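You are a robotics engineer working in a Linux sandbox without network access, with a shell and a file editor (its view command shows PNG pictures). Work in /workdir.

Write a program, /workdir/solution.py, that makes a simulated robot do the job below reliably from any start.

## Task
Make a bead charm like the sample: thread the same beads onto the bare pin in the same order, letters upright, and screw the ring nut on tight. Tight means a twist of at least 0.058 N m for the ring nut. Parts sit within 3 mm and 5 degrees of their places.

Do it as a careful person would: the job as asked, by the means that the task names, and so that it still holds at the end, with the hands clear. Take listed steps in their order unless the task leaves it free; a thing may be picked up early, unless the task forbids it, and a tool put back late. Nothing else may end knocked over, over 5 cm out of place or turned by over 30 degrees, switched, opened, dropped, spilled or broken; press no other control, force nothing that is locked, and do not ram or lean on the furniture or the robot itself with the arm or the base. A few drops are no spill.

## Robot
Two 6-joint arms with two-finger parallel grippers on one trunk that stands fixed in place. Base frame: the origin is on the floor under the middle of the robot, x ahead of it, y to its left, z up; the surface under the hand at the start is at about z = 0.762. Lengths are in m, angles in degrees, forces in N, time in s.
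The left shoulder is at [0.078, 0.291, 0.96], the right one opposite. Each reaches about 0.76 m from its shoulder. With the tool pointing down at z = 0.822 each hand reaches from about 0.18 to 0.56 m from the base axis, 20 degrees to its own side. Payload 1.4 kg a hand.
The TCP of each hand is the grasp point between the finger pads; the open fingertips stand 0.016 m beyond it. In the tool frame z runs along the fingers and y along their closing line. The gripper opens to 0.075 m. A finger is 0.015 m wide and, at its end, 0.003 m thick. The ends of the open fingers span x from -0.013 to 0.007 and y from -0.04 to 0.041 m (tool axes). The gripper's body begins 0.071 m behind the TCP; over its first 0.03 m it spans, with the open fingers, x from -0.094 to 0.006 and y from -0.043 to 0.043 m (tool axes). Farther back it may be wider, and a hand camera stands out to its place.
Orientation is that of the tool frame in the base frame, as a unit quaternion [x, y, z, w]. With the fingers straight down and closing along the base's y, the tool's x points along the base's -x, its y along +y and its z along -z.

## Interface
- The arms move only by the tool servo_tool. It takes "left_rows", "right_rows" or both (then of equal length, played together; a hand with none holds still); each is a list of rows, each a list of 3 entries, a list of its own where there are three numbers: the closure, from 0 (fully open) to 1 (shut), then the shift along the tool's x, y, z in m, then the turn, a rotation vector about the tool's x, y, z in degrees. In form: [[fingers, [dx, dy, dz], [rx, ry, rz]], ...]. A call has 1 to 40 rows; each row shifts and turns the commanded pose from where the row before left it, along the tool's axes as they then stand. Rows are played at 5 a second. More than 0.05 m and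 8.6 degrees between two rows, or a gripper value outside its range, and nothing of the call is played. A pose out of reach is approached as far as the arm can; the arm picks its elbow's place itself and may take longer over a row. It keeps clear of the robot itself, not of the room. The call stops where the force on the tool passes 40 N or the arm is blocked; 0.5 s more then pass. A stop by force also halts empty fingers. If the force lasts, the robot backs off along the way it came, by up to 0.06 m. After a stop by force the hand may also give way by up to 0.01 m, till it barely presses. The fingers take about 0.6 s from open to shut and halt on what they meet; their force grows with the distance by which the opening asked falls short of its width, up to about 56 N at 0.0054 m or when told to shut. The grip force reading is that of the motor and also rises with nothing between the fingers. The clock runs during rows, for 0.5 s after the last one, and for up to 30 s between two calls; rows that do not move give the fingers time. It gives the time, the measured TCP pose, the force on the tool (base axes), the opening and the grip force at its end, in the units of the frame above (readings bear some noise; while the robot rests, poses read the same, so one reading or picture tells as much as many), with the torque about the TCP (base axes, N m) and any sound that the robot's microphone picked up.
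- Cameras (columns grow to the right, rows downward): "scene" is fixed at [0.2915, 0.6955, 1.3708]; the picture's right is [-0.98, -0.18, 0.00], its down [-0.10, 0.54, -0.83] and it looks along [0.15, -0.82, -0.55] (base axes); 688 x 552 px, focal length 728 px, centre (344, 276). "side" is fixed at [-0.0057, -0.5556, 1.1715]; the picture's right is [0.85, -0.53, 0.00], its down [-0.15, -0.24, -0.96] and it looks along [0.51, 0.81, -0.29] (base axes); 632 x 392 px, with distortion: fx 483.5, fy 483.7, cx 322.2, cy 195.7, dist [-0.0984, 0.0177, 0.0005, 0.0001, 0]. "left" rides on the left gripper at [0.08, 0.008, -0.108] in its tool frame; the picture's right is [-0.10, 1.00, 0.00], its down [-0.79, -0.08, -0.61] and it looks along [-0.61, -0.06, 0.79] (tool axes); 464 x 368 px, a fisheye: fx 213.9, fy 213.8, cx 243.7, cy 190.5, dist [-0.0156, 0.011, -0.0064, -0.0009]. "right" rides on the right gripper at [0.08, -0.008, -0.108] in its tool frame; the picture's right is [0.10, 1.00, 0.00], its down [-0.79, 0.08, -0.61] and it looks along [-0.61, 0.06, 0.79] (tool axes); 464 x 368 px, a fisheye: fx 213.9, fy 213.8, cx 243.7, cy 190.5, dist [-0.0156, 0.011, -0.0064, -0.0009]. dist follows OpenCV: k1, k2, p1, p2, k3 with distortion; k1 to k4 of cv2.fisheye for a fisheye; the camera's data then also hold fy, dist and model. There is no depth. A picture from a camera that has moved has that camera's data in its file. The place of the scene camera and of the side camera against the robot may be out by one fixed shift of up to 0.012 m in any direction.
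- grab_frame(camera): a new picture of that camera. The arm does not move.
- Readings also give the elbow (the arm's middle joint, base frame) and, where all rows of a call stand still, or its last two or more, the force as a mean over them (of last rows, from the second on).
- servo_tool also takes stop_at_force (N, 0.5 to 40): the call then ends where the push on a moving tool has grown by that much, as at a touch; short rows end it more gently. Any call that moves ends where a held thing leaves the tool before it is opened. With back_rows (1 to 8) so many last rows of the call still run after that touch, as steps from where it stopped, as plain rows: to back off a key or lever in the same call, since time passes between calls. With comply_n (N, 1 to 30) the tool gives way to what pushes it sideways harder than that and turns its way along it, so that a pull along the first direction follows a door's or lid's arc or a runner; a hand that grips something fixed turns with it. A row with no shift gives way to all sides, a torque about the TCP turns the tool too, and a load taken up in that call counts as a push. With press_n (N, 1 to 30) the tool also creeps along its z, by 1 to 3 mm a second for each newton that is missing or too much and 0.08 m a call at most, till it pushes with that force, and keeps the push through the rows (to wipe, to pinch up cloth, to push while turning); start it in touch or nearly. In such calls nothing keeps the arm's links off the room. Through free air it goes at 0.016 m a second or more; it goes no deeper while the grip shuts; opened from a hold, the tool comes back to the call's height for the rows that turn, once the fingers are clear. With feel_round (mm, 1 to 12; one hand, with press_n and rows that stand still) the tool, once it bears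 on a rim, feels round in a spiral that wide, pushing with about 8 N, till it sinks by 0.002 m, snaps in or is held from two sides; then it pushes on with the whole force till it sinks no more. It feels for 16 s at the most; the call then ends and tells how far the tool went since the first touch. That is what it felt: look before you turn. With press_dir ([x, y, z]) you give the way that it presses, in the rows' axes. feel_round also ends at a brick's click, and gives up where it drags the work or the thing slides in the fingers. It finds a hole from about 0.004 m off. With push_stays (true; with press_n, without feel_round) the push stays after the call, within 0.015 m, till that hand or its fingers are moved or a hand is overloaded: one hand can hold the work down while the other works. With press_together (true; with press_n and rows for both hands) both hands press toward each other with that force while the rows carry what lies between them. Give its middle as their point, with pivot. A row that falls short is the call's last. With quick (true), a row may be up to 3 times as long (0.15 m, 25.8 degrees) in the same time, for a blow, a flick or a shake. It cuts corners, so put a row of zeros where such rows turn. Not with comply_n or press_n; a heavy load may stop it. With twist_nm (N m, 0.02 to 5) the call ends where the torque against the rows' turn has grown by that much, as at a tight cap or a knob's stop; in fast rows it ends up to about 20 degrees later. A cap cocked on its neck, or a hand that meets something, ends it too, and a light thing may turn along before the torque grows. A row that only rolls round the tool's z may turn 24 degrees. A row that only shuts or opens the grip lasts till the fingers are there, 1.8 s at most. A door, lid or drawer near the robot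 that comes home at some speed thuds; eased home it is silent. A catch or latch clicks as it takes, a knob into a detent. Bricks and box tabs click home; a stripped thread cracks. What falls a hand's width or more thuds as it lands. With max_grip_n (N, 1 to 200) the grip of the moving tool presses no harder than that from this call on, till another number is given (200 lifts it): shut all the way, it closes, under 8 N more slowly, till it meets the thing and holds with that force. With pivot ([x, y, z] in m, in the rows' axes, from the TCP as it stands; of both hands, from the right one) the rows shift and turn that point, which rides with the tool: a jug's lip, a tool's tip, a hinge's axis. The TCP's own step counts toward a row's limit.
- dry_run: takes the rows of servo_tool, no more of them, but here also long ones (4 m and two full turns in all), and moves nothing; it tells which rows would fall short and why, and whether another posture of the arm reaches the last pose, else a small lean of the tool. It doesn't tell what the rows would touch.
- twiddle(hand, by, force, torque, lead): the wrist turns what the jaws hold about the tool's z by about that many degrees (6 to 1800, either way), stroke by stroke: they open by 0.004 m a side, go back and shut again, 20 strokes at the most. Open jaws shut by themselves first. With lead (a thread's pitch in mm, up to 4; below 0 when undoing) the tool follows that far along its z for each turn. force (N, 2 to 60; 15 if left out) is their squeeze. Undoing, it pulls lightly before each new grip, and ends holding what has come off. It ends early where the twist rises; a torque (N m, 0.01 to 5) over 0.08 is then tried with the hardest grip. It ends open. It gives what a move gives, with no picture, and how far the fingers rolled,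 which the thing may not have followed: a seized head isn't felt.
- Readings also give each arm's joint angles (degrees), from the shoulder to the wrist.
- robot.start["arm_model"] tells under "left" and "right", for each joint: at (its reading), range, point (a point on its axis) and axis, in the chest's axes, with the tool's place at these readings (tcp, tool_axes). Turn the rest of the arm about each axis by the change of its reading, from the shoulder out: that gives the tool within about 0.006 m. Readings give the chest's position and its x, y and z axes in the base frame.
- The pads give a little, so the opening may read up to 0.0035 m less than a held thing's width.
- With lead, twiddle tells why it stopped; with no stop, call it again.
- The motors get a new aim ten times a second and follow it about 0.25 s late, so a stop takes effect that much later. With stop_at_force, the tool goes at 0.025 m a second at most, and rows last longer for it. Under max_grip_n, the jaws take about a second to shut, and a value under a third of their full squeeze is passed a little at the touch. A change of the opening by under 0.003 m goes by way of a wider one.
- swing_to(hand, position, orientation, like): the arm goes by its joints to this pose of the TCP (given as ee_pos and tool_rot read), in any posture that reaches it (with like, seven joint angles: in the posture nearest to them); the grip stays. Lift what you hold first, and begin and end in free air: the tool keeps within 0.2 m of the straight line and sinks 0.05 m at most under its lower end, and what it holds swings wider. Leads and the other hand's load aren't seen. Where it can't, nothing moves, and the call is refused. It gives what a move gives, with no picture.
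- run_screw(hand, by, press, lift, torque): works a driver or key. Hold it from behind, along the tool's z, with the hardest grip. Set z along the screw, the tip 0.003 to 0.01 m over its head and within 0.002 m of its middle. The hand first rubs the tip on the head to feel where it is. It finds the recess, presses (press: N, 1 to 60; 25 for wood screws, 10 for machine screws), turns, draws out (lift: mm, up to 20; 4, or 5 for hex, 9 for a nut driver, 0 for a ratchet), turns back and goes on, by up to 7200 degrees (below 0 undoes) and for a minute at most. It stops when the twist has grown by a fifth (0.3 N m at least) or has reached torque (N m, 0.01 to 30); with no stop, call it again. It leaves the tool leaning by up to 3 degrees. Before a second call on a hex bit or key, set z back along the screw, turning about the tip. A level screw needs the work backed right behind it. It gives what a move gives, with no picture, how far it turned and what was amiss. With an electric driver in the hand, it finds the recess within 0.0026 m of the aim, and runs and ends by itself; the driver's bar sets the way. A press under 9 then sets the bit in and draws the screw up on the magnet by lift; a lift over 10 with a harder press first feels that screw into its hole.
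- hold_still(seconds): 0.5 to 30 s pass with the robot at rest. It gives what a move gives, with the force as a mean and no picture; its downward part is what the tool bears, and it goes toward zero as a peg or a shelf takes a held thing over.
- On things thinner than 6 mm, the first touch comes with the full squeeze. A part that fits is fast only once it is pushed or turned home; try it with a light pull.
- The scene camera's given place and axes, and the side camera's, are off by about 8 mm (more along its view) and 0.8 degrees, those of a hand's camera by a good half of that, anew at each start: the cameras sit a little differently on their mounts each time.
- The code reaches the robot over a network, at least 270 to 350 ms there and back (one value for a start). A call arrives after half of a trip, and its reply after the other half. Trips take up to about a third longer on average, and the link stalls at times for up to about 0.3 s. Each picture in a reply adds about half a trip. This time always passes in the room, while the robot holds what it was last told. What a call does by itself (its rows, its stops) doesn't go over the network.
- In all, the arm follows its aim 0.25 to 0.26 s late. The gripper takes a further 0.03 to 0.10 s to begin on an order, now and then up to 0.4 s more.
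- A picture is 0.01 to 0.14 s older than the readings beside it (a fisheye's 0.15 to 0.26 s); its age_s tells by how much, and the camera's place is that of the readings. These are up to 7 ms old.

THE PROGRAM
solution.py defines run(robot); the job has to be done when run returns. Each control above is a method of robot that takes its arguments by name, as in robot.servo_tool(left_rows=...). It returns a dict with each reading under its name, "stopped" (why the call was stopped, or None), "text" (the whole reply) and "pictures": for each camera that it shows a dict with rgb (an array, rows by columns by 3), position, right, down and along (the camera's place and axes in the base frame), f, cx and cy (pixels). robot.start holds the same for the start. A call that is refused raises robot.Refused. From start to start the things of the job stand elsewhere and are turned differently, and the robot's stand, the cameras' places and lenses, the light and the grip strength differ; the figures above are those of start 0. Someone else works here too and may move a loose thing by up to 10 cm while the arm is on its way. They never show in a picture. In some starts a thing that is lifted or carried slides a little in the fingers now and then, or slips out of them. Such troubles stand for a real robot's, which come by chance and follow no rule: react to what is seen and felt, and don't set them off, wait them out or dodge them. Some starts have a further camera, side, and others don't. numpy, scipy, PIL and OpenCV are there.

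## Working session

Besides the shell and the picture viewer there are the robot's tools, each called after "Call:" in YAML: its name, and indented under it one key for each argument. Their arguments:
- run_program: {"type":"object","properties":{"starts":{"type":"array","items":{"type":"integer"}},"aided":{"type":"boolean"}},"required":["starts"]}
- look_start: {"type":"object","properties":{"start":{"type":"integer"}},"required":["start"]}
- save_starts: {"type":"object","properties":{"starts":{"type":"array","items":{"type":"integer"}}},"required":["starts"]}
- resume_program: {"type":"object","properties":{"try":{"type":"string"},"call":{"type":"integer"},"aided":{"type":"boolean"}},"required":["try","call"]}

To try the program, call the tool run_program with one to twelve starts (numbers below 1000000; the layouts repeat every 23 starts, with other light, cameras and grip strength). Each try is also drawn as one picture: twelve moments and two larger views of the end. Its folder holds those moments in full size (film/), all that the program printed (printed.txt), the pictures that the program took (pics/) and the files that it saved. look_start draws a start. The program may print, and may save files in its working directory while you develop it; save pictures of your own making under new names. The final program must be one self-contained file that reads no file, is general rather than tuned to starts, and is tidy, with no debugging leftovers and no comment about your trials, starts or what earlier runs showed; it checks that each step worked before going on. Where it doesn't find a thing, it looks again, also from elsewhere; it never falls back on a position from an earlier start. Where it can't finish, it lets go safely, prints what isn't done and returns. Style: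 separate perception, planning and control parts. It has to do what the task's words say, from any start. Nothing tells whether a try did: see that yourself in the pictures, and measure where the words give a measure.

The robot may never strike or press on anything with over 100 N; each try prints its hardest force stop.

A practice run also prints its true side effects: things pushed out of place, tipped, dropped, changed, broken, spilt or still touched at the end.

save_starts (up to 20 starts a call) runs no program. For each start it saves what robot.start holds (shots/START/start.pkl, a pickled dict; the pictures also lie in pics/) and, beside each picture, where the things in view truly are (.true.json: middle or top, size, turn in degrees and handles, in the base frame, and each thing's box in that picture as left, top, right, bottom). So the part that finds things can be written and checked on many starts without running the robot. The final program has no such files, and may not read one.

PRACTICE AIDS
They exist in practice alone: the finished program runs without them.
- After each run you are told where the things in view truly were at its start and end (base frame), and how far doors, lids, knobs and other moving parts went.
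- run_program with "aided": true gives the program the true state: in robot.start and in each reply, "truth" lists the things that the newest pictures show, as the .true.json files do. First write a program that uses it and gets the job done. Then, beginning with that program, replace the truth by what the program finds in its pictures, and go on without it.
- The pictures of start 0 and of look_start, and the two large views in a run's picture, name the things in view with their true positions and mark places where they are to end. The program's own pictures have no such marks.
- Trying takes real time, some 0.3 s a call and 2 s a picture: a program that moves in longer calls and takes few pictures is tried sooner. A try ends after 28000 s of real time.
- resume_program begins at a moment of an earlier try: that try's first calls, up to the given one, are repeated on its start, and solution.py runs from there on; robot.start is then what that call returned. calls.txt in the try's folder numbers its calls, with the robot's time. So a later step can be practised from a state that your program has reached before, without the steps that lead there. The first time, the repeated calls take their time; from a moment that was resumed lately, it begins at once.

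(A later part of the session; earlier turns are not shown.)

```bash
cd /workdir && cat src/60_job.py
```

```text
# ======================================================================================
# The job
# ======================================================================================

class Unfinished(Exception):
    """The job can't be finished."""


class Job:
    # For the left hand: x, y, azimuth, lean and finger opening; the varied openings serve to calibrate the camera
    SURVEY = [(0.30, 0.28, -10, 10, 75 * MM), (0.30, 0.10, -20, 14, 30 * MM), (0.42, 0.08, -5, 35, 75 * MM),
              (0.38, 0.15, 30, 32, 10 * MM), (0.46, 0.30, -5, 35, 50 * MM), (0.44, 0.28, -65, 35, 75 * MM)]
    WIDE_SURVEY = [(0.28, 0.20, -50, 10, FULL_OPENING), (0.36, 0.05, -40, 20, FULL_OPENING), (0.50, 0.10, -10, 25, FULL_OPENING),
                   (0.42, 0.20, 50, 20, FULL_OPENING), (0.42, 0.38, 20, 20, FULL_OPENING), (0.30, 0.36, 60, 15, FULL_OPENING)]
    ATTEMPTS, PECKS, JOGS, STROKES = 10, 10, 9, 45
    CARRY_GRIP, TWIST_GRIP = 25, 12

    def __init__(self, robot):
        self.robot, self.scene = robot, Scene()
        self.hands = [Hand(robot, side, self.scene.gauge) for side in SIDES]
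        self.arms = [hand.model for hand in self.hands]
        self.last_seen, self.tried_grasps = {}, []
        self.order, self.is_tight = None, False

    def do(self):
        self.survey()
        for kind in self.order:
            self.add(kind)
            self.scene.stack.append(kind)
        self.tighten(self.add(RING_NUT))
        self.check_charm()

    # ---- Getting about

    def hand_of(self, arm):
        return self.hands[self.arms.index(arm)]

    def other(self, hand):
        return self.hands[hand is self.hands[0]]

    def obstacles(self):
        """All that stands in the way just now."""
        return Obstacles(self.scene, postures={hand.model: hand.joints for hand in self.hands})

    def travel(self, hand, joints):
        route = [joints]
        if self.scene.clutter is not None:
            opening = max(hand.opening, FULL_OPENING * (1 - hand.closure))
            route = plan_route(hand.model, self.obstacles(), hand.joints, joints, opening, hand.load.ball if hand.load else None)
        self.heed(hand.travel(route))
        if norm(hand.pose.p - hand.model.hand(joints).p) > 30 * MM:
            raise Setback("the arm was held back")

    @staticmethod
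    def heed(stopped):
        if stopped:
            raise Setback(stopped)

    def park(self, hand):
        joints = resting_joints(hand.model)
        if np.abs(hand.joints - joints).max() > 6:
            self.travel(hand, joints)

    def go(self, hand, pose):
        """Take a hand to a pose, with the other hand out of the way."""
        self.park(self.other(hand))
        self.travel(hand, hand.model.joints(pose))

    def look(self, hand):
        shot = hand.shoot()
        self.scene.take_in([shot])
        hand.play = shot.play
        return shot

    # ---- Looking round

    def sweep(self, hand, stations):
        shots, side = [], SIDES[hand.side]
        for x, y, azimuth, lean, opening in stations:
            hand.aim_fingers(opening)
            self.go(hand, Pose(np.array([x, side * y, CRUISE_Z]), tool_frame(side * azimuth, lean)))
            shots.append(hand.shoot())
        return shots

    def look_at(self, point, slope, count):
        """Shots of a point from several sides."""
        shots = []
        for arm, pose in islice(plan_views(self.arms, Obstacles(self.scene), point, slope), count):
            hand = self.hand_of(arm)
            hand.aim_fingers(FULL_OPENING)
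            with suppress(Setback):
                self.go(hand, pose)
                shots.append(self.look(hand))
        return shots

    def survey(self):
        """Calibrate the cameras, find the pin and the parts, and read the sample."""
        scene, shots = self.scene, []
        for hand in self.hands:
            if hand.pose.p[2] < CRUISE_Z - 30 * MM:
                self.heed(hand.move(Pose(np.r_[hand.pose.p[:2], CRUISE_Z], tool_frame(hand.joints[0], 32))))
        for hand in self.hands:
            own = self.sweep(hand, self.SURVEY)
            hand.model.mount = fit_mount([shot.view for shot in own], hand.model.mount)
            for shot in own:
                shot.refresh()
            shots += own
        if not scene.survey(shots):
            shots += [shot for hand in self.hands for shot in self.sweep(hand, self.WIDE_SURVEY)]
            if not scene.survey(shots):
                raise Unfinished("the bare pin wasn't found")
        order, evidence = read_stack([shot.view for shot in shots], scene.sample)
        if evidence < 0.1 or len(set(order)) < len(order):
            shots += self.look_at(scene.sample + STACK_LENGTH / 2 * UP, 25, 3)
            scene.sample = find_sample([shot.view for shot in shots])
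            order, evidence = read_stack([shot.view for shot in shots], scene.sample)
        if evidence < -0.1:
            raise Unfinished("the sample couldn't be read")
        self.order = order

    def locate(self, kind):
        """A part on the table; if none is known, it is sought where it last was, and then everywhere."""
        searches = [lambda: self.look_at(self.last_seen[kind], 55, 3)] * (kind in self.last_seen)
        searches += [lambda stations=stations: [shot for hand in self.hands for shot in self.sweep(hand, stations)]
                     for stations in (self.SURVEY, self.WIDE_SURVEY)]
        for search in searches:
            if self.scene.find(kind):
                break
            shots = search()
            self.scene.take_in(shots)
            self.scene.discover(shots, 2)
            if not self.scene.find(kind):
                self.scene.discover(shots, 1, [HUES[kind.colour]])
        if not self.scene.find(kind):
            raise Unfinished(f"the {kind} wasn't found")
        return self.scene.find(kind)

    # ---- Picking up and putting down

    def approach(self, kind):
        """Bring a hand over a part, and make sure there of what it is and how it lies."""
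        scene, grasp = self.scene, None
        for _ in range(self.ATTEMPTS):
            thing = self.locate(kind)
            self.last_seen[kind] = thing.mark.place
            grasp = grasp or plan_grasp(self.arms, scene, thing, None, self.tried_grasps)
            hand = self.hand_of(grasp.arm)
            hand.aim_fingers(grasp.opening)
            self.tried_grasps.append(grasp)
            self.go(hand, grasp.pose.shifted(LOOK_HEIGHT * UP))
            shot = self.look(hand)
            scene.inspect(shot, thing)
            if thing is not scene.find(kind):
                scene.discover([shot], 1, [thing.hue])
                grasp = None
                continue
            hand.play = shot.play
            planned = self.tried_grasps.pop()
            grasp = plan_grasp(self.arms, scene, thing, planned, self.tried_grasps)
            if planned.likeness(grasp.arm, grasp.pose) > 0.2:
                self.tried_grasps.append(grasp)
                return hand, thing, grasp
        raise Setback(f"no steady view of the {kind}")

    def follow_up(self, hand, thing):
        shot = self.look(hand)
        shows = self.scene.follow_up(shot, thing)
        hand.play = shot.play
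        return shows

    def pick(self, kind):
        hand, thing, grasp = self.approach(kind)
        hand.aim_fingers(grasp.opening)
        self.heed(hand.move(grasp.pose.shifted(NEAR_HEIGHT * UP), speed=0.5))
        hand.nudge(np.zeros(3), grasp.pose.p + NEAR_HEIGHT * UP, 1.5 * MM, 3 * MM)
        if not self.follow_up(hand, thing) and sight_costs(hand.model, Obstacles(self.scene, thing), hand.pose[None], thing.pose.p) < 2:
            raise Setback(f"the {kind} is no longer between the fingers")
        grasp = grasp.brought_to(thing)
        self.heed(hand.move(grasp.pose.shifted(2 * MM * UP), speed=0.2))
        hand.nudge(np.zeros(3), grasp.pose.p + MM * UP, 1.5 * MM, 2 * MM)
        self.follow_up(hand, thing)
        grasp = grasp.brought_to(thing)
        hand.nudge(np.zeros(3), grasp.pose.p, 1.2 * MM, 1.0 * MM)
        if hand.bears_down and hand.pose.p[2] - grasp.pose.p[2] > (1 + len(self.tried_grasps)) * MM:
            raise Setback(f"the fingers can't get down to the {kind}")
        hand.ease_off()
        hand.set_fingers(0, rows=6, max_grip_n=self.CARRY_GRIP)
        hand.load = Load(kind, gripped(kind.shape, hand.pose.inverse() @ thing.pose), grasp)
        self.scene.things.remove(thing)
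        self.check_load(hand)
        self.heed(hand.move(hand.pose.shifted(50 * MM * UP), speed=0.5))
        self.check_load(hand, doubt_turn=True)
        self.tried_grasps.clear()
        return hand

    def check_load(self, hand, doubt_turn=False):
        """See how the load sits in the fingers now; gives the shot."""
        if not hand.holds:
            raise Setback(f"the {hand.load.kind} isn't held as it should be")
        load, shot = hand.load, hand.shoot()
        if load.grasp.is_square:
            load.inside = right_way_up(load.kind.shape, see_held(shot, load.kind, load.inside, doubt_turn))
        return shot

    def let_go(self, hand):
        """Open the fingers and lift them clear."""
        hand.set_fingers(max(hand.load.grasp.opening, hand.opening + 8 * MM))
        hand.load = None
        hand.move(hand.pose.shifted(40 * MM * UP), speed=0.5)

    def set_down(self, hand):
        load, scene = hand.load, self.scene
        pose = plan_set_down(hand.model, scene, load.kind.shape, load.inside, hand.pose.p)
        self.go(hand, pose.shifted(LOOK_HEIGHT * UP))
        self.look(hand)
        self.heed(hand.move(pose.shifted(4 * MM * UP), speed=0.3))
        hand.nudge(np.zeros(3), pose.p, 5 * MM, MM)
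        scene.note_put_down(load.kind, hand.pose @ load.inside)
        self.let_go(hand)

    def recover(self):
        """Get the hands empty and clear after a setback."""
        for hand in self.hands:
            if hand.load:
                self.last_seen[hand.load.kind] = np.r_[hand.pose.p[:2], Scene.BEAD_Z]
            if hand.load and hand.opening > 2 * MM and hand.pose.p[2] > TABLE_Z + 35 * MM:
                hand.move(hand.pose.shifted(30 * MM * UP), speed=0.3)
                with suppress(Setback):
                    self.set_down(hand)
            if hand.load:
                self.let_go(hand)
            elif hand.pose.p[2] < CRUISE_Z - 60 * MM:
                hand.move(hand.pose.shifted(30 * MM * UP), speed=0.5)

    # ---- Threading

    def add(self, kind):
        """Get one more part onto the pin; gives the hand that did it."""
        was_at_pin, visits = None, 0
        for _ in range(self.ATTEMPTS):
            try:
                if was_at_pin and self.is_on_pin(was_at_pin, kind):
                    return was_at_pin
                was_at_pin, hand = None, self.pick(kind)
                if not self.can_thread(hand):
                    self.set_down(hand)
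                    continue
                self.go(hand, self.plan_threading(hand)[0].shifted(45 * MM * UP))
                self.check_load(hand)
                was_at_pin, visits = hand, visits + 1
                watch = self.post_watch(hand, visits - 1)
                self.thread(hand, watch)
                if kind is RING_NUT:
                    self.start_nut(hand)
                    return hand
                if self.drop_bead(hand, watch):
                    return hand
            except Setback:
                if was_at_pin and was_at_pin.load and was_at_pin.holds:
                    was_at_pin = None
                self.recover()
        raise Unfinished(f"the {kind} couldn't be put on the pin")

    def plan_threading(self, hand):
        scene, load = self.scene, hand.load
        return plan_threading(hand.model, Obstacles(scene, scene.tip), scene.tip.place, load.kind.shape, load.inside)

    def can_thread(self, hand):
        return hand.load.grasp.is_square and self.plan_threading(hand)[1] < REGRASP_COST + 8

    def post_watch(self, hand, skip):
        """Put the other hand where its camera sees the pin's tip from aside, passing over so many of the best places."""
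        scene, watcher = self.scene, self.other(hand)
        watcher.aim_fingers(FULL_OPENING)
        poses = plan_watching(watcher.model, self.obstacles(), scene.tip.place, azimuth_of(hand.pose), scene.sample)
        for pose in islice(poses, skip, skip + 4):
            self.travel(watcher, watcher.model.joints(pose))
            view = self.look(watcher).view
            tip = scene.see_tip(view, scene.tip.place, 7 * MM)
            if tip is not None:
                return Watch(view, tip, scene.tip.place, scene.is_full, knows_height=scene.is_full)
        raise Setback("the pin's tip doesn't show from aside")

    def settle_on_pin(self, hand, shot, reach):
        """Correct a hand's pose by where its shot shows the pin's tip; tells whether it does."""
        shows = self.scene.sight_tip(shot, reach)
        self.scene.gauge.adjust([shot], (20, 8, 4))
        hand.play = shot.play
        return shows

    def hover(self, hand, watch):
        """Hold the load upright a little over the pin's tip, where both cameras see both, and take aim."""
        scene, load, azimuth = self.scene, hand.load, azimuth_of(hand.pose)
        for _ in range(4):
            if not self.can_thread(hand):
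                raise Setback(f"the {load.kind} has turned in the fingers")
            self.heed(hand.move(hover_pose(load, scene.tip.place + 16 * MM * UP, azimuth), speed=0.6))
            shot = self.check_load(hand)
            scene.take_in([shot])
            if not self.settle_on_pin(hand, shot, 9 * MM) or hand.pose.apply(load.foot)[2] < PIN_TIP_Z + 11 * MM:
                continue
            watch.aim = scene.tip.place
            self.measure(hand, watch, shot)
            shot.sight(scene.tip, shot.view.pose.inverse().apply(watch.aim), 0.3 * MM, 0.7 * MM)
            scene.gauge.adjust([shot], (20, 8, 4))
            hand.play, watch.aim = shot.play, scene.tip.place
            if angle_between(hand.pose.R @ load.inside.axis, UP) < 4:
                return
        raise Setback("no clear view of the pin's tip")

    def measure(self, hand, watch, shot=None):
        """Where the load's foot is against the pin's tip."""
        load, shot = hand.load, shot or self.check_load(hand)
        tip = self.scene.see_tip(shot.view, watch.aim, 5 * MM)
        load.inside = watch.measure(self.other(hand).shoot().view, shot, watch.aim if tip is None else tip, load.kind, load.inside)
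        return hand.pose.apply(load.foot) - watch.aim

    def line_up(self, hand, watch, offset, slack):
        """Bring the load's foot to an offset from the pin's tip; gives the offset reached."""
        for leniency in (1, 1.3, 1.6, 2):
            hand.nudge(hand.load.foot, watch.aim + offset, 0.8 * slack, 2 * MM)
            gap = self.measure(hand, watch)
            if norm((gap - offset)[:2]) < leniency * slack:
                break
        return gap

    def thread(self, hand, watch):
        """Set the load down on the pin's tip, a little elsewhere each time, until the pin goes into its hole."""
        shape = hand.load.kind.shape
        search = HoleSearch(shape)
        self.hover(hand, watch)
        for _ in range(self.PECKS):
            above = self.line_up(hand, watch, search.best() + 5 * MM * UP, 0.55 * search.catch)
            hand.rise(-above[2] - 8 * MM)
            gap = self.measure(hand, watch)
            if shape is not NUT and -9 * MM < gap[2] < -2.5 * MM:
                hand.rise(-gap[2] - THREAD_LENGTH - MM)
                gap = self.measure(hand, watch)
            if gap[2] < -(2.2 if shape is NUT else 6) * MM and norm(gap[:2]) < 4 * MM:
                return
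            search.missed(above)
            hand.rise(6 * MM - gap[2])
            if angle_between(hand.pose.R @ hand.load.inside.axis, UP) > 8 or norm(gap[:2]) > 4 * MM:
                self.hover(hand, watch)
        raise Setback("the pin doesn't go into the hole")

    def jog(self, hand, width, count):
        """Free a bead from the shoulder below the pin's thread: tap it from both sides, or take it and let it fall anew."""
        middle, opening = hand.pose, hand.opening
        if count % 2:
            hand.set_fingers(0, rows=5, max_grip_n=self.TWIST_GRIP)
            hand.move(middle.shifted(MM * (3 * UP + 3 * level(azimuth_of(middle) + 90 * (count - 1)))), speed=0.1)
            hand.set_fingers(opening)
            hand.move(middle, speed=0.1)
            return
        hand.set_fingers(width + 3 * MM, rows=2)
        for side in (1, -1, 0):
            hand.move(middle.shifted(side * (4.5 + count / 3) * MM * middle.R[:, 1]), speed=0.1)
        hand.set_fingers(opening, rows=2)

    def drop_bead(self, hand, watch):
        """Let a threaded bead slide down the pin; tells whether it is seen to have done so."""
        scene, kind = self.scene, hand.load.kind
        hand.set_fingers(hand.load.grasp.opening)
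        for count in range(self.JOGS + 1):
            own, aside = hand.shoot().view, self.other(hand).shoot().view
            hanging = stack_evidence([own], kind, watch.aim - THREAD_LENGTH * UP)
            is_down = stack_evidence([aside], kind, scene.stack_top) > max(hanging, 0.1)
            if is_down or count == self.JOGS or (count > 1 and hanging < -0.3):
                break
            self.jog(hand, kind.shape.width, count)
        self.last_seen[kind] = np.r_[watch.aim[:2], Scene.BEAD_Z]
        self.let_go(hand)
        return is_down

    def is_on_pin(self, hand, kind):
        """Look whether a part that has left the hand now sits on top of the stack."""
        scene = self.scene
        azimuth = heading(scene.tip.place - hand.linkage.base)
        self.go(hand, Pose(scene.tip.place + 40 * MM * UP - 55 * MM * level(azimuth), tool_frame(azimuth, 22)))
        shot = self.look(hand)
        if kind is RING_NUT:
            scene.nut_height = NUT_SET_Z
            if scene.see_nut(shot, np.arange(0, 180, 20)) is None:
                scene.nut_height = None
            return bool(scene.nut_height)
        return (stack_evidence([shot.view], kind, scene.stack_top) > 0.1
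                or stack_evidence([shot.view for shot in self.look_at(scene.stack_top, 30, 2)], kind, scene.stack_top) > 0)

    # ---- The nut

    def ring(self):
        return np.r_[self.scene.tip.place[:2], self.scene.nut_height] + RING_MIDDLE

    def twist(self, hand, by, speed, torque):
        """Turn the hand clockwise about the pin; gives why it stopped early, or None."""
        angles = -np.linspace(0, by, 30)[1:]
        swings = Pose(self.ring() + np.outer(angles / 360, THREAD_PITCH * UP), turn(UP, angles))
        poses = swings @ hand.pose.shifted(-self.ring())
        return hand.follow(hand.model.joints(poses), speed=speed, twist_nm=torque)

    def start_nut(self, hand):
        """Turn the nut onto the thread as far as the wrist goes before letting go of it."""
        self.scene.nut_height = NUT_SET_Z
        low, _ = plan_strokes(hand.model, Obstacles(self.scene, self.scene.tip), self.ring())
        self.twist(hand, np.clip(azimuth_of(hand.pose) - low, 5, 45), 0.5, 0.15)
        hand.set_fingers(STROKE_OPENING)
        hand.load = None

    def face_ring(self, hand, azimuth, guess, doubt):
        """Swing the open hand round the nut and look; gives the azimuth of the ring's plane, within `doubt` of a guess."""
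        hand.follow(hand.model.joints(stroke_pose(self.ring(), np.linspace(azimuth_of(hand.pose), azimuth, 30))))
        shot = self.look(hand)
        self.settle_on_pin(hand, shot, 5 * MM)
        ring = self.scene.see_nut(shot, guess + np.arange(-doubt, doubt + 1, 15))
        return ring if doubt and ring is not None else guess

    def tighten(self, hand):
        """Turn the nut stroke by stroke, until it sits on the beads and twice stands up to the twist."""
        low, high = plan_strokes(hand.model, Obstacles(self.scene, self.scene.tip), self.ring())
        ring, wary, refusals, misses = self.face_ring(hand, (low + high) / 2, azimuth_of(hand.pose), 90), 0, 0, 0
        for _ in range(self.STROKES):
            lag = (ring - high + 15) % 180 - 15
            start = high if lag < 60 or (lag < 100 and not wary) else high + lag - 180
            if abs(azimuth_of(hand.pose) - start) > 8:
                self.face_ring(hand, start, ring, 0)
            hand.nudge(np.zeros(3), stroke_pose(self.ring(), azimuth_of(hand.pose)).p, 1.2 * MM, 1.5 * MM)
            hand.set_fingers(0, rows=5, max_grip_n=self.TWIST_GRIP)
            gripping, start = hand.opening > 2 * MM, azimuth_of(hand.pose)
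            stopped = self.twist(hand, min(start - low, 40 if wary else 180), 0.25 if wary else 0.6, 0.2 if wary else 0.15)
            end, pried = azimuth_of(hand.pose), np.degrees(np.arcsin(np.clip((hand.opening - 3.5 * MM) / (17 * MM), 0, 1)))
            hand.set_fingers(STROKE_OPENING, rows=3)
            before, ring = ring, self.face_ring(hand, high, end + pried, 90 if not gripping else 30 * (pried > 8))
            advance = (before - ring + 30) % 180 - 30
            balked = "torque" in (stopped or "") or wrap(advance - (start - end), 180) < -25
            refusals = refusals + 1 if gripping and wary and balked and advance < 25 else 0
            wary, misses = 3 if balked else max(wary - 1, 0), 0 if gripping else misses + 1
            self.is_tight = refusals >= 2 and self.scene.nut_height + NUT.foot[2] < self.scene.stack_top[2] + 2.5 * MM
            if self.is_tight or misses > 2:
                break
        hand.rise(50 * MM)
        if not self.is_tight:
            raise Unfinished("the nut didn't come tight")

    # ---- The end

    def check_charm(self):
        foot = np.r_[self.scene.tip.place[:2], PIN_FOOT_Z]
        made, _ = read_stack([shot.view for shot in self.look_at(foot + STACK_LENGTH / 2 * UP, 25, 2)], foot)
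        if made != self.order:
            raise Unfinished("the charm doesn't look like the sample: " + ", ".join(map(str, made)))

    def clear_hands(self):
        for hand in self.hands:
            try:
                self.park(hand)
            except Setback as setback:
                print(f"The {hand.side} hand stopped short of its resting place: {setback}")

    def undone(self):
        if self.order is None:
            return ["the whole charm"]
        steps = [f"put on the {kind}" for kind in self.order[len(self.scene.stack):] + [RING_NUT] * (not self.scene.nut_height)]
        return steps + ["tighten the nut"] * (not self.is_tight)


def run(robot):
    job = Job(robot)
    try:
        job.do()
        print("The charm is made and its nut is tight.")
    except (Unfinished, Setback, robot.Refused) as trouble:
        job.recover()
        print(f"Stopped: {trouble}. Not done: {'; '.join(job.undone()) or 'the final check'}.")
    job.clear_hands()
```

```bash
cd /workdir && cat src/40_plan.py
```

```text
# ======================================================================================
# Planning
# ======================================================================================

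def hand_balls(opening):
    """Balls that fill the hand, as rows of x, y, z and radius in tool axes; the finger ends come first."""
    balls = []
    for z, count in ((14, 3), (10, 3), (5, 4), (-1, 4), (-8, 4), (-17, 4), (-28, 4), (-42, 5), (-55, 5)):
        back, thickness = (np.interp(-z * MM, -FINGER_Z, row) for row in (FINGER_BACK, FINGER_THICKNESS))
        radius = thickness / 2 + 0.4 * MM
        balls += [(x, side * (opening + thickness) / 2, z * MM, radius) for side in (1, -1)
                  for x in np.linspace(FINGER_FRONT - radius, back + radius, count)]
    body = [(x, y, -75, 12) for x in np.linspace(-86, -2, 5) for y in (-34, 0, 34)]
    body += [(-44, 0, z, 32) for z in (-105, -135, -170)] + [(-82, 0, -97, 15), (-90, 0, -175, 32), (80, 0, -108, 24)]
    body += [(x, 0, -118, 12) for x in (-4, 16, 36, 56)]
    return np.vstack([balls, MM * np.array(body)])


FINGER_END_BALLS = 28


def arm_balls(arm, joints):
    """A few big balls that fill a whole arm and leave a margin round it."""
    hand, pivots, _ = arm.chain(joints)
    in_hand = MM * np.array([(0, 0, 0, 45), (-15, 0, -25, 55), (-45, 0, -65, 75), (-44, 0, -125, 70), (-70, 0, -175, 80), (60, 0, -112, 50)])
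    links = np.vstack([np.linspace(pivots[3], pivots[2], 4), np.linspace(pivots[2], pivots[1], 4)[1:]])
    return np.vstack([np.c_[hand.apply(in_hand[:, :3]), in_hand[:, 3]], np.c_[links, np.full(len(links), 70 * MM)]])


def resting_joints(arm):
    """Where an idle arm waits; the left one, which has room beside it, swings outward."""
    azimuth = 50 if arm.linkage.base[1] > 0 else -5
    return arm.joints(Pose(np.r_[(arm.linkage.base + 0.22 * level(azimuth))[:2], CRUISE_Z], tool_frame(azimuth, 15)))


class Obstacles:
    """All that stands in the way but one thing: upright posts (x, y, radius, top), slabs of any outline, and the arms.

    An arm is taken to be resting unless `postures` gives its joint readings.
    """

    def __init__(self, scene, but=None, postures=()):
        postures = {arm: resting_joints(arm) for arm in scene.gauge.arms} | dict(postures)
        self.other_arm = {arm: np.float32(arm_balls(other, postures[other])) for arm, other in permutations(postures)}
        pin, sample_foot = scene.tip.place[:2], scene.sample[:2]
        posts = [(*sample_foot, 50 * MM, TABLE_Z + 28 * MM), (*sample_foot, 15 * MM, TABLE_Z + 213 * MM),
                 (*pin, 34 * MM, TABLE_Z + 18 * MM), (*pin, 13 * MM, COLLAR_Z)]
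        if but is not scene.tip:
            posts += [(*pin, 13 * MM, scene.stack_top[2] + NUT.height * bool(scene.nut_height)), (*pin, 4 * MM, PIN_TIP_Z)]
        posts += [(*thing.mark.place[:2], 12 * MM, thing.pose.p[2] + thing.kind.shape.depth(thing.R))
                  for thing in scene.things if thing is not but]
        self.posts = np.float32(posts)
        self.is_tall = self.posts[:, 3] > TABLE_Z + 60 * MM
        x = np.float32(chart_points(0)[..., 0])
        on_table = distance_to((scene.clutter < 0) & (x > x[scene.clutter > 0].min() + 12 * MM))
        is_on_board = isinstance(but, Thing) and scene.ground(but.mark.place) == BOARD_Z
        self.slabs = [(scene.board - MM, BOARD_Z + (-4 if is_on_board else 1) * MM), (on_table - 12 * MM, TABLE_Z + 55 * MM), (x - STAND_FRONT, STAND_TOP)]

    def gaps(self, arm, centres, radii):
        """The least gap from a set of an arm's balls to the tall posts, to the low ones, to each slab and to the other arm."""
        centres = centres.astype(np.float32)
        x, y, z = (centres[..., k, None] for k in range(3))
        beside = np.hypot(x - self.posts[:, 0], y - self.posts[:, 1]) - self.posts[:, 2]
        to_posts = self._distance(beside, z - self.posts[:, 3])
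        distances = [to_posts[..., self.is_tall].min(-1), to_posts[..., ~self.is_tall].min(-1)]
        distances += [self._distance(look_up(outline, centres), z[..., 0] - top) for outline, top in self.slabs]
        balls = self.other_arm[arm]
        distances.append((np.sqrt((x - balls[:, 0]) ** 2 + (y - balls[:, 1]) ** 2 + (z - balls[:, 2]) ** 2) - balls[:, 3]).min(-1))
        return np.stack([(distance - radii).min(-1) for distance in distances], -1)

    @staticmethod
    def _distance(beside, above):
        return np.hypot(np.maximum(beside, 0), np.maximum(above, 0)) + np.minimum(np.maximum(beside, above), 0)

    def arm_gaps(self, arm, joints, opening, load=None):
        """Gaps of the finger ends, and of the rest of the arm with its load, for a stack of joint readings."""
        hand, pivots, _ = arm.chain(joints)
        balls = hand_balls(opening)
        if load is not None:
            balls = np.vstack([balls, load])
        links = [pivots[:, 4], pivots[:, 3]] + [pivots[:, 3] + share * (pivots[:, 2] - pivots[:, 3]) for share in (0.2, 0.4, 0.6)]
        centres = np.concatenate([hand.apply(balls[:, :3]), np.stack(links, 1)], axis=1)
        radii = np.r_[balls[:, 3], [42 * MM] * len(links)]
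        ends, rest = np.s_[:FINGER_END_BALLS], np.s_[FINGER_END_BALLS:]
        above_table = (centres[:, rest, 2] - radii[rest]).min(1) - TABLE_Z
        return self.gaps(arm, centres[:, ends], radii[ends]), np.c_[self.gaps(arm, centres[:, rest], radii[rest]), above_table]


def shortfall(value, wanted):
    return np.maximum(1 - value / wanted, 0) ** 2


def plan_route(arm, obstacles, start, goal, opening, load=None):
    """Waypoints in joint readings that lead clear of everything from start to goal."""
    def detours(joints):
        pose = arm.hand(joints)
        azimuth, high = azimuth_of(pose), np.r_[pose.p[:2], max(pose.p[2], CRUISE_Z)]
        poses = [pose.shifted(lift * UP) for lift in (0.05, 0.12)] + [pose.shifted(0.03 * UP - 0.08 * pose.axis)]
        poses += [Pose(high, R) for R in (pose.R, tool_frame(azimuth, 35), tool_frame(joints[0], 55))]
        poses += [Pose(np.r_[(arm.linkage.base + out * level(joints[0]))[:2], z], tool_frame(joints[0], lean))
                  for out, z, lean in ((0.22, CRUISE_Z, 15), (0.35, CRUISE_Z + 0.04, 40))]
        return [joints] + [q for q in map(arm.joints, poses) if arm.linkage.leeway(q) > 2]

    ends = arm.hand(np.array([start, goal])).p
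    gaps_at_ends = np.hstack(obstacles.arm_gaps(arm, np.array([start, goal]), opening, load))

    def cost(a, b):
        span = np.abs(b - a).max()
        path = np.linspace(a, b, int(span / 2) + 2)
        gaps = np.hstack(obstacles.arm_gaps(arm, path, opening, load))
        from_ends = np.linalg.norm(arm.hand(path).p[:, None] - ends, axis=-1)
        wanted = np.minimum((0.8 * gaps_at_ends - MM + 0.2 * from_ends[..., None]).min(1), 45 * MM)
        return span / 100 + np.sum(np.maximum(wanted - gaps, 0).max(0) ** 2) / (7 * MM) ** 2

    direct = cost(start, goal)
    if direct < np.abs(goal - start).max() / 100 + 0.1:
        return [goal]
    firsts = sorted(((cost(start, q), q) for q in detours(start)), key=lambda pair: pair[0])
    lasts = sorted(((cost(q, goal), q) for q in detours(goal)), key=lambda pair: pair[0])
    best, route = direct, [goal]
    for (to_first, first), (from_last, last) in product(firsts, lasts):
        if to_first + from_last + np.abs(last - first).max() / 100 < best:
            total = to_first + cost(first, last) + from_last
            if total < best:
                best, route = total, [first, last, goal]
    return route


def pinch_point(lean, height):
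    """The middle of the pads at so much above their lowest corner, in the axes of a leaning tool."""
    R = tool_frame(0, lean)
    outline = (np.c_[np.r_[FINGER_FRONT, FINGER_FRONT, FINGER_BACK[:5]], np.zeros(7), np.r_[-0.03, FINGER_Z[0], FINGER_Z[:5]]]) @ R.T
    lowest = np.argmin(outline[:, 2])
    z = outline[lowest, 2] + height
    near, far = outline[:lowest + 1][::-1], outline[lowest:]
    return np.array([(np.interp(z, near[:, 2], near[:, 0]) + np.interp(z, far[:, 2], far[:, 0])) / 2, 0, z]) @ R


def posture_costs(arm, obstacles, poses, opening, gap=12 * MM, leeway=5.0):
    """For a stack of hand poses, how near each comes to obstacles, to joint limits and to the other arm's side."""
    joints = arm.joints(poses)
    (ends, rest), left = obstacles.arm_gaps(arm, joints, opening), arm.linkage.leeway(joints)
    across = -np.sign(arm.linkage.base[1]) * (poses.p - 0.15 * poses.axis)[:, 1]
    to_tall = np.minimum(ends[:, 0] + 10 * MM, rest[:, 0])
    risks = (shortfall(ends[:, 1:], 5 * MM).sum(1) + shortfall(rest[:, 1:], gap).sum(1) + 3 * shortfall(to_tall, 30 * MM)
             + 4 * shortfall(to_tall, 12 * MM) + shortfall(left, leeway) + 5 * (left < 0))
    return 10 * risks + (np.maximum(across - 0.1, 0) / 0.04) ** 2 + (wrap(azimuth_of(poses) - joints[:, 0]) / 130) ** 2


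def sight_costs(arm, obstacles, poses, point):
    """For a stack of hand poses, how much stands between the camera and a point."""
    eyes = (poses @ arm.mount).p
    line = point + (eyes - point)[:, None] * np.linspace(0.15, 0.95, 12)[:, None]
    return np.minimum(5 * shortfall(obstacles.gaps(arm, line, 0)[:, :-1].min(1), 8 * MM), 15)


def viewing_poses(arm, point, azimuths, slopes, distances, dips=16):
    """Hand poses whose camera looks down on a point at some slopes, and has it so many degrees below the picture's middle."""
    R, slopes = tool_frame(azimuths, 52 + dips - slopes), np.radians(slopes)[..., None]
    eyes = point + np.asarray(distances)[..., None] * (np.sin(slopes) * UP - np.cos(slopes) * level(azimuths))
    return Pose(eyes - R @ arm.mount.p, R)


def plan_views(arms, obstacles, point, slope):
    """Arms and hand poses from which a camera looks down on a point at some slope, from ever new sides."""
    azimuths, options = np.arange(-120, 121, 15), []
    for arm in arms:
        poses = viewing_poses(arm, point, azimuths, slope, 0.22)
        costs = posture_costs(arm, obstacles, poses, FULL_OPENING, 25 * MM) + sight_costs(arm, obstacles, poses, point + 20 * MM * UP)
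        options += [(cost, azimuths[k], arm, poses[k]) for k, cost in enumerate(costs) if cost < 20]
    while options:
        _, azimuth, arm, pose = min(options, key=itemgetter(0))
        options = [option for option in options if abs(option[1] - azimuth) > 40]
        yield arm, pose


def plan_watching(arm, obstacles, tip, azimuth, sample_foot):
    """Poses, best first, from which a hand watches the pin's tip from aside while the other one works from an azimuth."""
    grid = np.meshgrid(np.arange(40, 121, 8), (17, 24, 31), np.arange(0.19, 0.31, 0.02), (0, 10, 20))
    asides, slopes, distances, dips = (axis.ravel() for axis in grid)
    poses = viewing_poses(arm, tip, azimuth - np.sign(arm.linkage.base[1]) * asides, slopes, distances, dips)
    costs = posture_costs(arm, obstacles, poses, FULL_OPENING, 15 * MM, 8) + sight_costs(arm, obstacles, poses, tip + 20 * MM * UP)
    costs += ((asides - 65) / 25) ** 2 + ((slopes - 22) / 12) ** 2 + ((distances - 0.17) / 0.06) ** 2 + ((dips - 10) / 25) ** 2
    eyes = (poses @ arm.mount).p
    to_tip, to_sample = unit((tip - eyes) * (1, 1, 0)), unit((sample_foot - eyes) * (1, 1, 0))
    costs += 4 * np.exp(-(np.degrees(np.linalg.norm(to_tip - to_sample, axis=1)) / 5) ** 4)
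    while True:
        best = np.argmin(costs)
        yield poses[best]
        costs += 3 * (np.abs(asides - asides[best]) < 12) + 3 * (distances < distances[best] + 0.01)


def lean_against(hole):
    """How far the fingers lean from a part's own downward direction, given its hole's direction in the tool's axes."""
    return np.degrees(np.arctan2(-hole[..., 0], -hole[..., 2]))


def right_way_up(shape, inside):
    """A held part's pose, taken the other way up where that makes no difference and suits threading."""
    flip = shape.is_round and not -35 < lean_against(inside.axis) <= 145
    return Pose(inside.p, inside.R @ turn(EX, 180 * flip))


def plan_threading(arm, obstacles, tip, shape, inside):
    """The best pose of a hand that holds a part upright with its foot on the pin's tip, and its cost."""
    lean = lean_against(inside.axis)
    parts = Pose(np.tile(tip - shape.foot, (36, 1)), turn(UP, np.arange(0, 360, 10)))
    poses = parts @ inside.inverse()
    costs = posture_costs(arm, obstacles, poses, shape.width + 20 * MM, 25 * MM, 12)
    costs += (wrap(azimuth_of(poses) - heading(tip - arm.linkage.base)) / 40) ** 2
    costs += ((lean - 36) / 22) ** 2 + (max(29 - lean, lean - 80, 0) / 2) ** 2
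    return poses[np.argmin(costs)], costs.min()


def hover_pose(load, point, azimuth):
    """The pose of a hand at some azimuth that holds its load upright with its foot on a point."""
    R = tool_frame(azimuth, lean_against(load.inside.axis))
    R = shortest_turn(R @ load.inside.axis, UP) @ R
    return Pose(point - R @ load.foot, R)


def regrasp_costs(shape, holes):
    """For a part about to be let go with its hole in these directions: the risk of that, and the work then left."""
    tilts = np.degrees(np.arccos(np.clip(np.abs(holes[..., 2]) if shape.is_round else holes[..., 2], -1, 1)))
    points_back = 0 if shape.is_round else (np.degrees(np.arctan2(holes[..., 1], holes[..., 0])) / 80) ** 4
    lying = 6 + points_back + (np.abs(tilts - 90) / 18) ** 4
    return np.minimum((tilts / 18) ** 4, lying if shape is not DISC else np.inf)


LEANS, ROLLS = np.arange(-25, 51, 5), (-20, -10, 0, 10, 20)
SQUARE, REGRASP_COST = 12, 14


def plan_set_down(arm, scene, shape, inside, near):
    """A hand pose that puts a held part down on a free spot, as nearly upright as the hand can."""
    obstacles = Obstacles(scene)
    spots = chart_points(TABLE_Z + 8 * MM)[::8, ::8].reshape(-1, 3)
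    room = np.minimum(np.delete(obstacles.gaps(arm, spots[:, None], 0), 2, axis=1).min(1), np.abs(look_up(scene.board, spots)))
    handy = np.array([0.42, 0.12 * np.sign(arm.linkage.base[1]), spots[0, 2]])
    badness = 20 * shortfall(room, 50 * MM) + np.sum((spots - handy) ** 2 + 0.3 * (spots - near) ** 2, axis=1) / 0.1 ** 2
    azimuths, leans = (grid.ravel() for grid in np.meshgrid(np.arange(-135, 136, 15), LEANS))
    R, options = tool_frame(azimuths, leans), []
    solid = np.vstack([inside.apply(shape.points), finger_sections(shape.width, FINGER_Z).reshape(-1, 3)])
    for spot in np.argsort(badness)[:4]:
        heights = scene.ground(spots[spot]) + MM - (R[:, 2] @ solid.T).min(1)
        poses = Pose(np.c_[(spots[spot] - R @ inside.p)[:, :2], heights], R)
        costs = badness[spot] + posture_costs(arm, obstacles, poses, shape.width + 14 * MM) + regrasp_costs(shape, R @ inside.axis)
        options.append((costs.min(), poses[np.argmin(costs)]))
    return min(options, key=itemgetter(0))[1]


@dataclass(eq=False)
class Grasp:
    """An arm, its hand's pose at a part, the part's pose and its width between the fingers; only a square grasp can thread."""
    arm: ArmModel
    pose: Pose
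    part: Pose
    width: float
    is_square: bool
    cost: float

    @property
    def opening(self):
        return opening_for(self.width)

    def likeness(self, arm, poses):
        """From 0 to 1, how much an arm's poses are like this grasp."""
        turns, shifts = np.linalg.norm(to_rotvec(poses.R @ self.pose.R.T), axis=-1), np.linalg.norm(poses.p - self.pose.p, axis=-1)
        return (arm is self.arm) * np.exp(-(turns / 20) ** 2 - (shifts / (20 * MM)) ** 2)

    def brought_to(self, thing):
        """The same grasp for the part as it is now known to lie."""
        shape = thing.kind.shape
        spin = 0 if shape.is_round else to_rotvec(thing.R @ self.part.R.T)[2]
        handle, new_handle = self.part.apply(shape.handle), thing.pose.apply(shape.handle)
        return replace(self, pose=self.pose.turned(turn(UP, spin), handle).shifted(new_handle - handle), part=thing.pose)


def opening_for(width):
    return max(width + 14 * MM, 22 * MM)


def gripped(shape, inside):
    """How a part lies in the tool's axes once the pads have centred and squared it."""
    if shape.is_round:
        R = tool_frame(0, lean_against(inside.axis)).T
    else:
        R = shortest_turn(max(np.r_[inside.R.T, -inside.R.T], key=itemgetter(1)), EY) @ inside.R
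    handle = inside.apply(shape.handle) * (1, 0, 1)
    return right_way_up(shape, Pose(handle - R @ shape.handle, R))


def closing_lines(shape, R, room):
    """The ways to close the fingers on a part whose handle has so much room under it, cheapest first.

    Each is a cost, an azimuth, a roll, how far the pads reach below the handle, the part's width, and whether the grip is square.
    """
    ways, gripped_points = [], shape.points if shape.wire is None else shape.points[shape.points[:, 2] > -1.5 * MM]
    for azimuth, roll in product(heading(stood_up(R)[:, 0]) + np.arange(0, 360, 10), ROLLS):
        line = tool_frame(azimuth, 0, roll)[:, 1] @ R
        askew = np.degrees(np.arccos(min(norm(line[:2]) if shape.is_round else np.abs(line[:2]).max(), 1)))
        width = np.ptp(gripped_points @ line)
        depth = min(room - 1.7 * MM - opening_for(width) / 2 * np.sin(np.radians(abs(roll))), 0.72 * room, 8.2 * MM)
        cost = (askew / 8) ** 2 if askew < SQUARE else 2 + (min(askew, 30) / 20) ** 2
        cost += (roll / 12) ** 2 + 20 * shortfall(depth, 4.3 * MM)
        is_edge_on = shape is NUT and width > 10 * MM
        ways.append((cost + 3 * is_edge_on, azimuth, roll, depth, width, askew < SQUARE and not is_edge_on))
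    return sorted(ways, key=lambda way: way[0] + REGRASP_COST * (not way[-1]))


LOOK_HEIGHT, NEAR_HEIGHT = 45 * MM, 20 * MM


def plan_grasp(arms, scene, thing, like=None, unlike=()):
    """The cheapest way to take a thing, counting what follows, and staying close to one grasp and away from others."""
    shape, obstacles, at_pin = thing.kind.shape, Obstacles(scene, thing), Obstacles(scene, scene.tip)
    handle, put_downs = thing.pose.apply(shape.handle), tool_frame(np.array([[-110], [110]]), LEANS).reshape(-1, 3, 3)
    leans, heights, best = np.arange(20, 91, 7), (0, NEAR_HEIGHT, LOOK_HEIGHT), None
    threading = {arm: [plan_threading(arm, at_pin, scene.tip.place, shape, Pose(np.zeros(3), tool_frame(0, lean).T))[1]
                       for lean in leans] for arm in arms}
    for (cost, azimuth, roll, depth, width, is_square), arm in product(closing_lines(shape, thing.R, handle[2] - scene.ground(handle)), arms):
        if best and cost + REGRASP_COST * (not is_square) > best.cost:
            break
        R, pinches = tool_frame(azimuth, LEANS, roll), np.array([pinch_point(lean, depth) for lean in LEANS])
        poses = Pose(handle - (R @ pinches[..., None])[..., 0], R)
        holes = np.array([right_way_up(shape, pose.inverse() @ thing.pose).axis for pose in poses])
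        later = REGRASP_COST + regrasp_costs(shape, holes @ put_downs.transpose(0, 2, 1)).min(0)
        at_once = np.interp(lean_against(holes), leans, threading[arm], np.inf, np.inf) if is_square else np.inf
        costs = cost + np.minimum(at_once, later) + np.minimum(((LEANS - 35) / 14) ** 2, 2.5)
        costs += sum(10 * other.likeness(arm, poses) for other in unlike) + (6 - 6 * like.likeness(arm, poses) if like else 0)
        costs += np.mean([sight_costs(arm, obstacles, poses.shifted(z * UP), handle) for z in heights], axis=0)
        costs += np.max([posture_costs(arm, obstacles, poses.shifted(z * UP), opening_for(width)) for z in heights], axis=0)
        if not best or costs.min() < best.cost:
            best = Grasp(arm, poses[np.argmin(costs)], thing.pose, width, is_square, costs.min())
    return best


class HoleSearch:
    """Where to set a part down on the pin's tip next, as a level offset from the best estimate of the right place."""
    OFFSETS = MM * np.mgrid[-4:4.1:0.25, -4:4.1:0.25, 0:1].reshape(3, -1).T
    SPREAD = 0.6 * MM

    def __init__(self, shape):
        self.catch = (0.8 if shape is NUT else 1.3) * MM
        self.odds = (1 + np.sum((self.OFFSETS / self.SPREAD) ** 2, axis=1) / 4) ** -2.5

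    def _caught(self, offset):
        return np.exp(-(np.linalg.norm((self.OFFSETS - offset)[:, :2], axis=1) / self.catch) ** 4)

    def best(self):
        return max(self.OFFSETS, key=lambda offset: self._caught(offset) @ self.odds)

    def missed(self, offset):
        self.odds = self.odds * (1 - 0.85 * self._caught(offset))


STROKE_LEAN, STROKE_OPENING = 45, 40 * MM


def stroke_pose(ring, azimuth):
    """The pose of a hand that holds the nut's ring, whose middle is given, from some azimuth."""
    R = tool_frame(azimuth, STROKE_LEAN)
    return Pose(ring - R @ pinch_point(STROKE_LEAN, 6 * MM), R)


def plan_strokes(arm, obstacles, ring):
    """The lowest and the highest azimuth between which a hand can swing round the nut."""
    azimuths = np.round(heading(ring - arm.linkage.base)) + np.arange(-80, 81, 2)
    fine = posture_costs(arm, obstacles, stroke_pose(ring, azimuths), STROKE_OPENING, 25 * MM, 8) < 1.5
    runs, count = ndimage.label(fine)
    if not count:
        return azimuths[40], azimuths[40]
    return azimuths[runs == 1 + np.argmax(np.bincount(runs)[1:])][[0, -1]]
```

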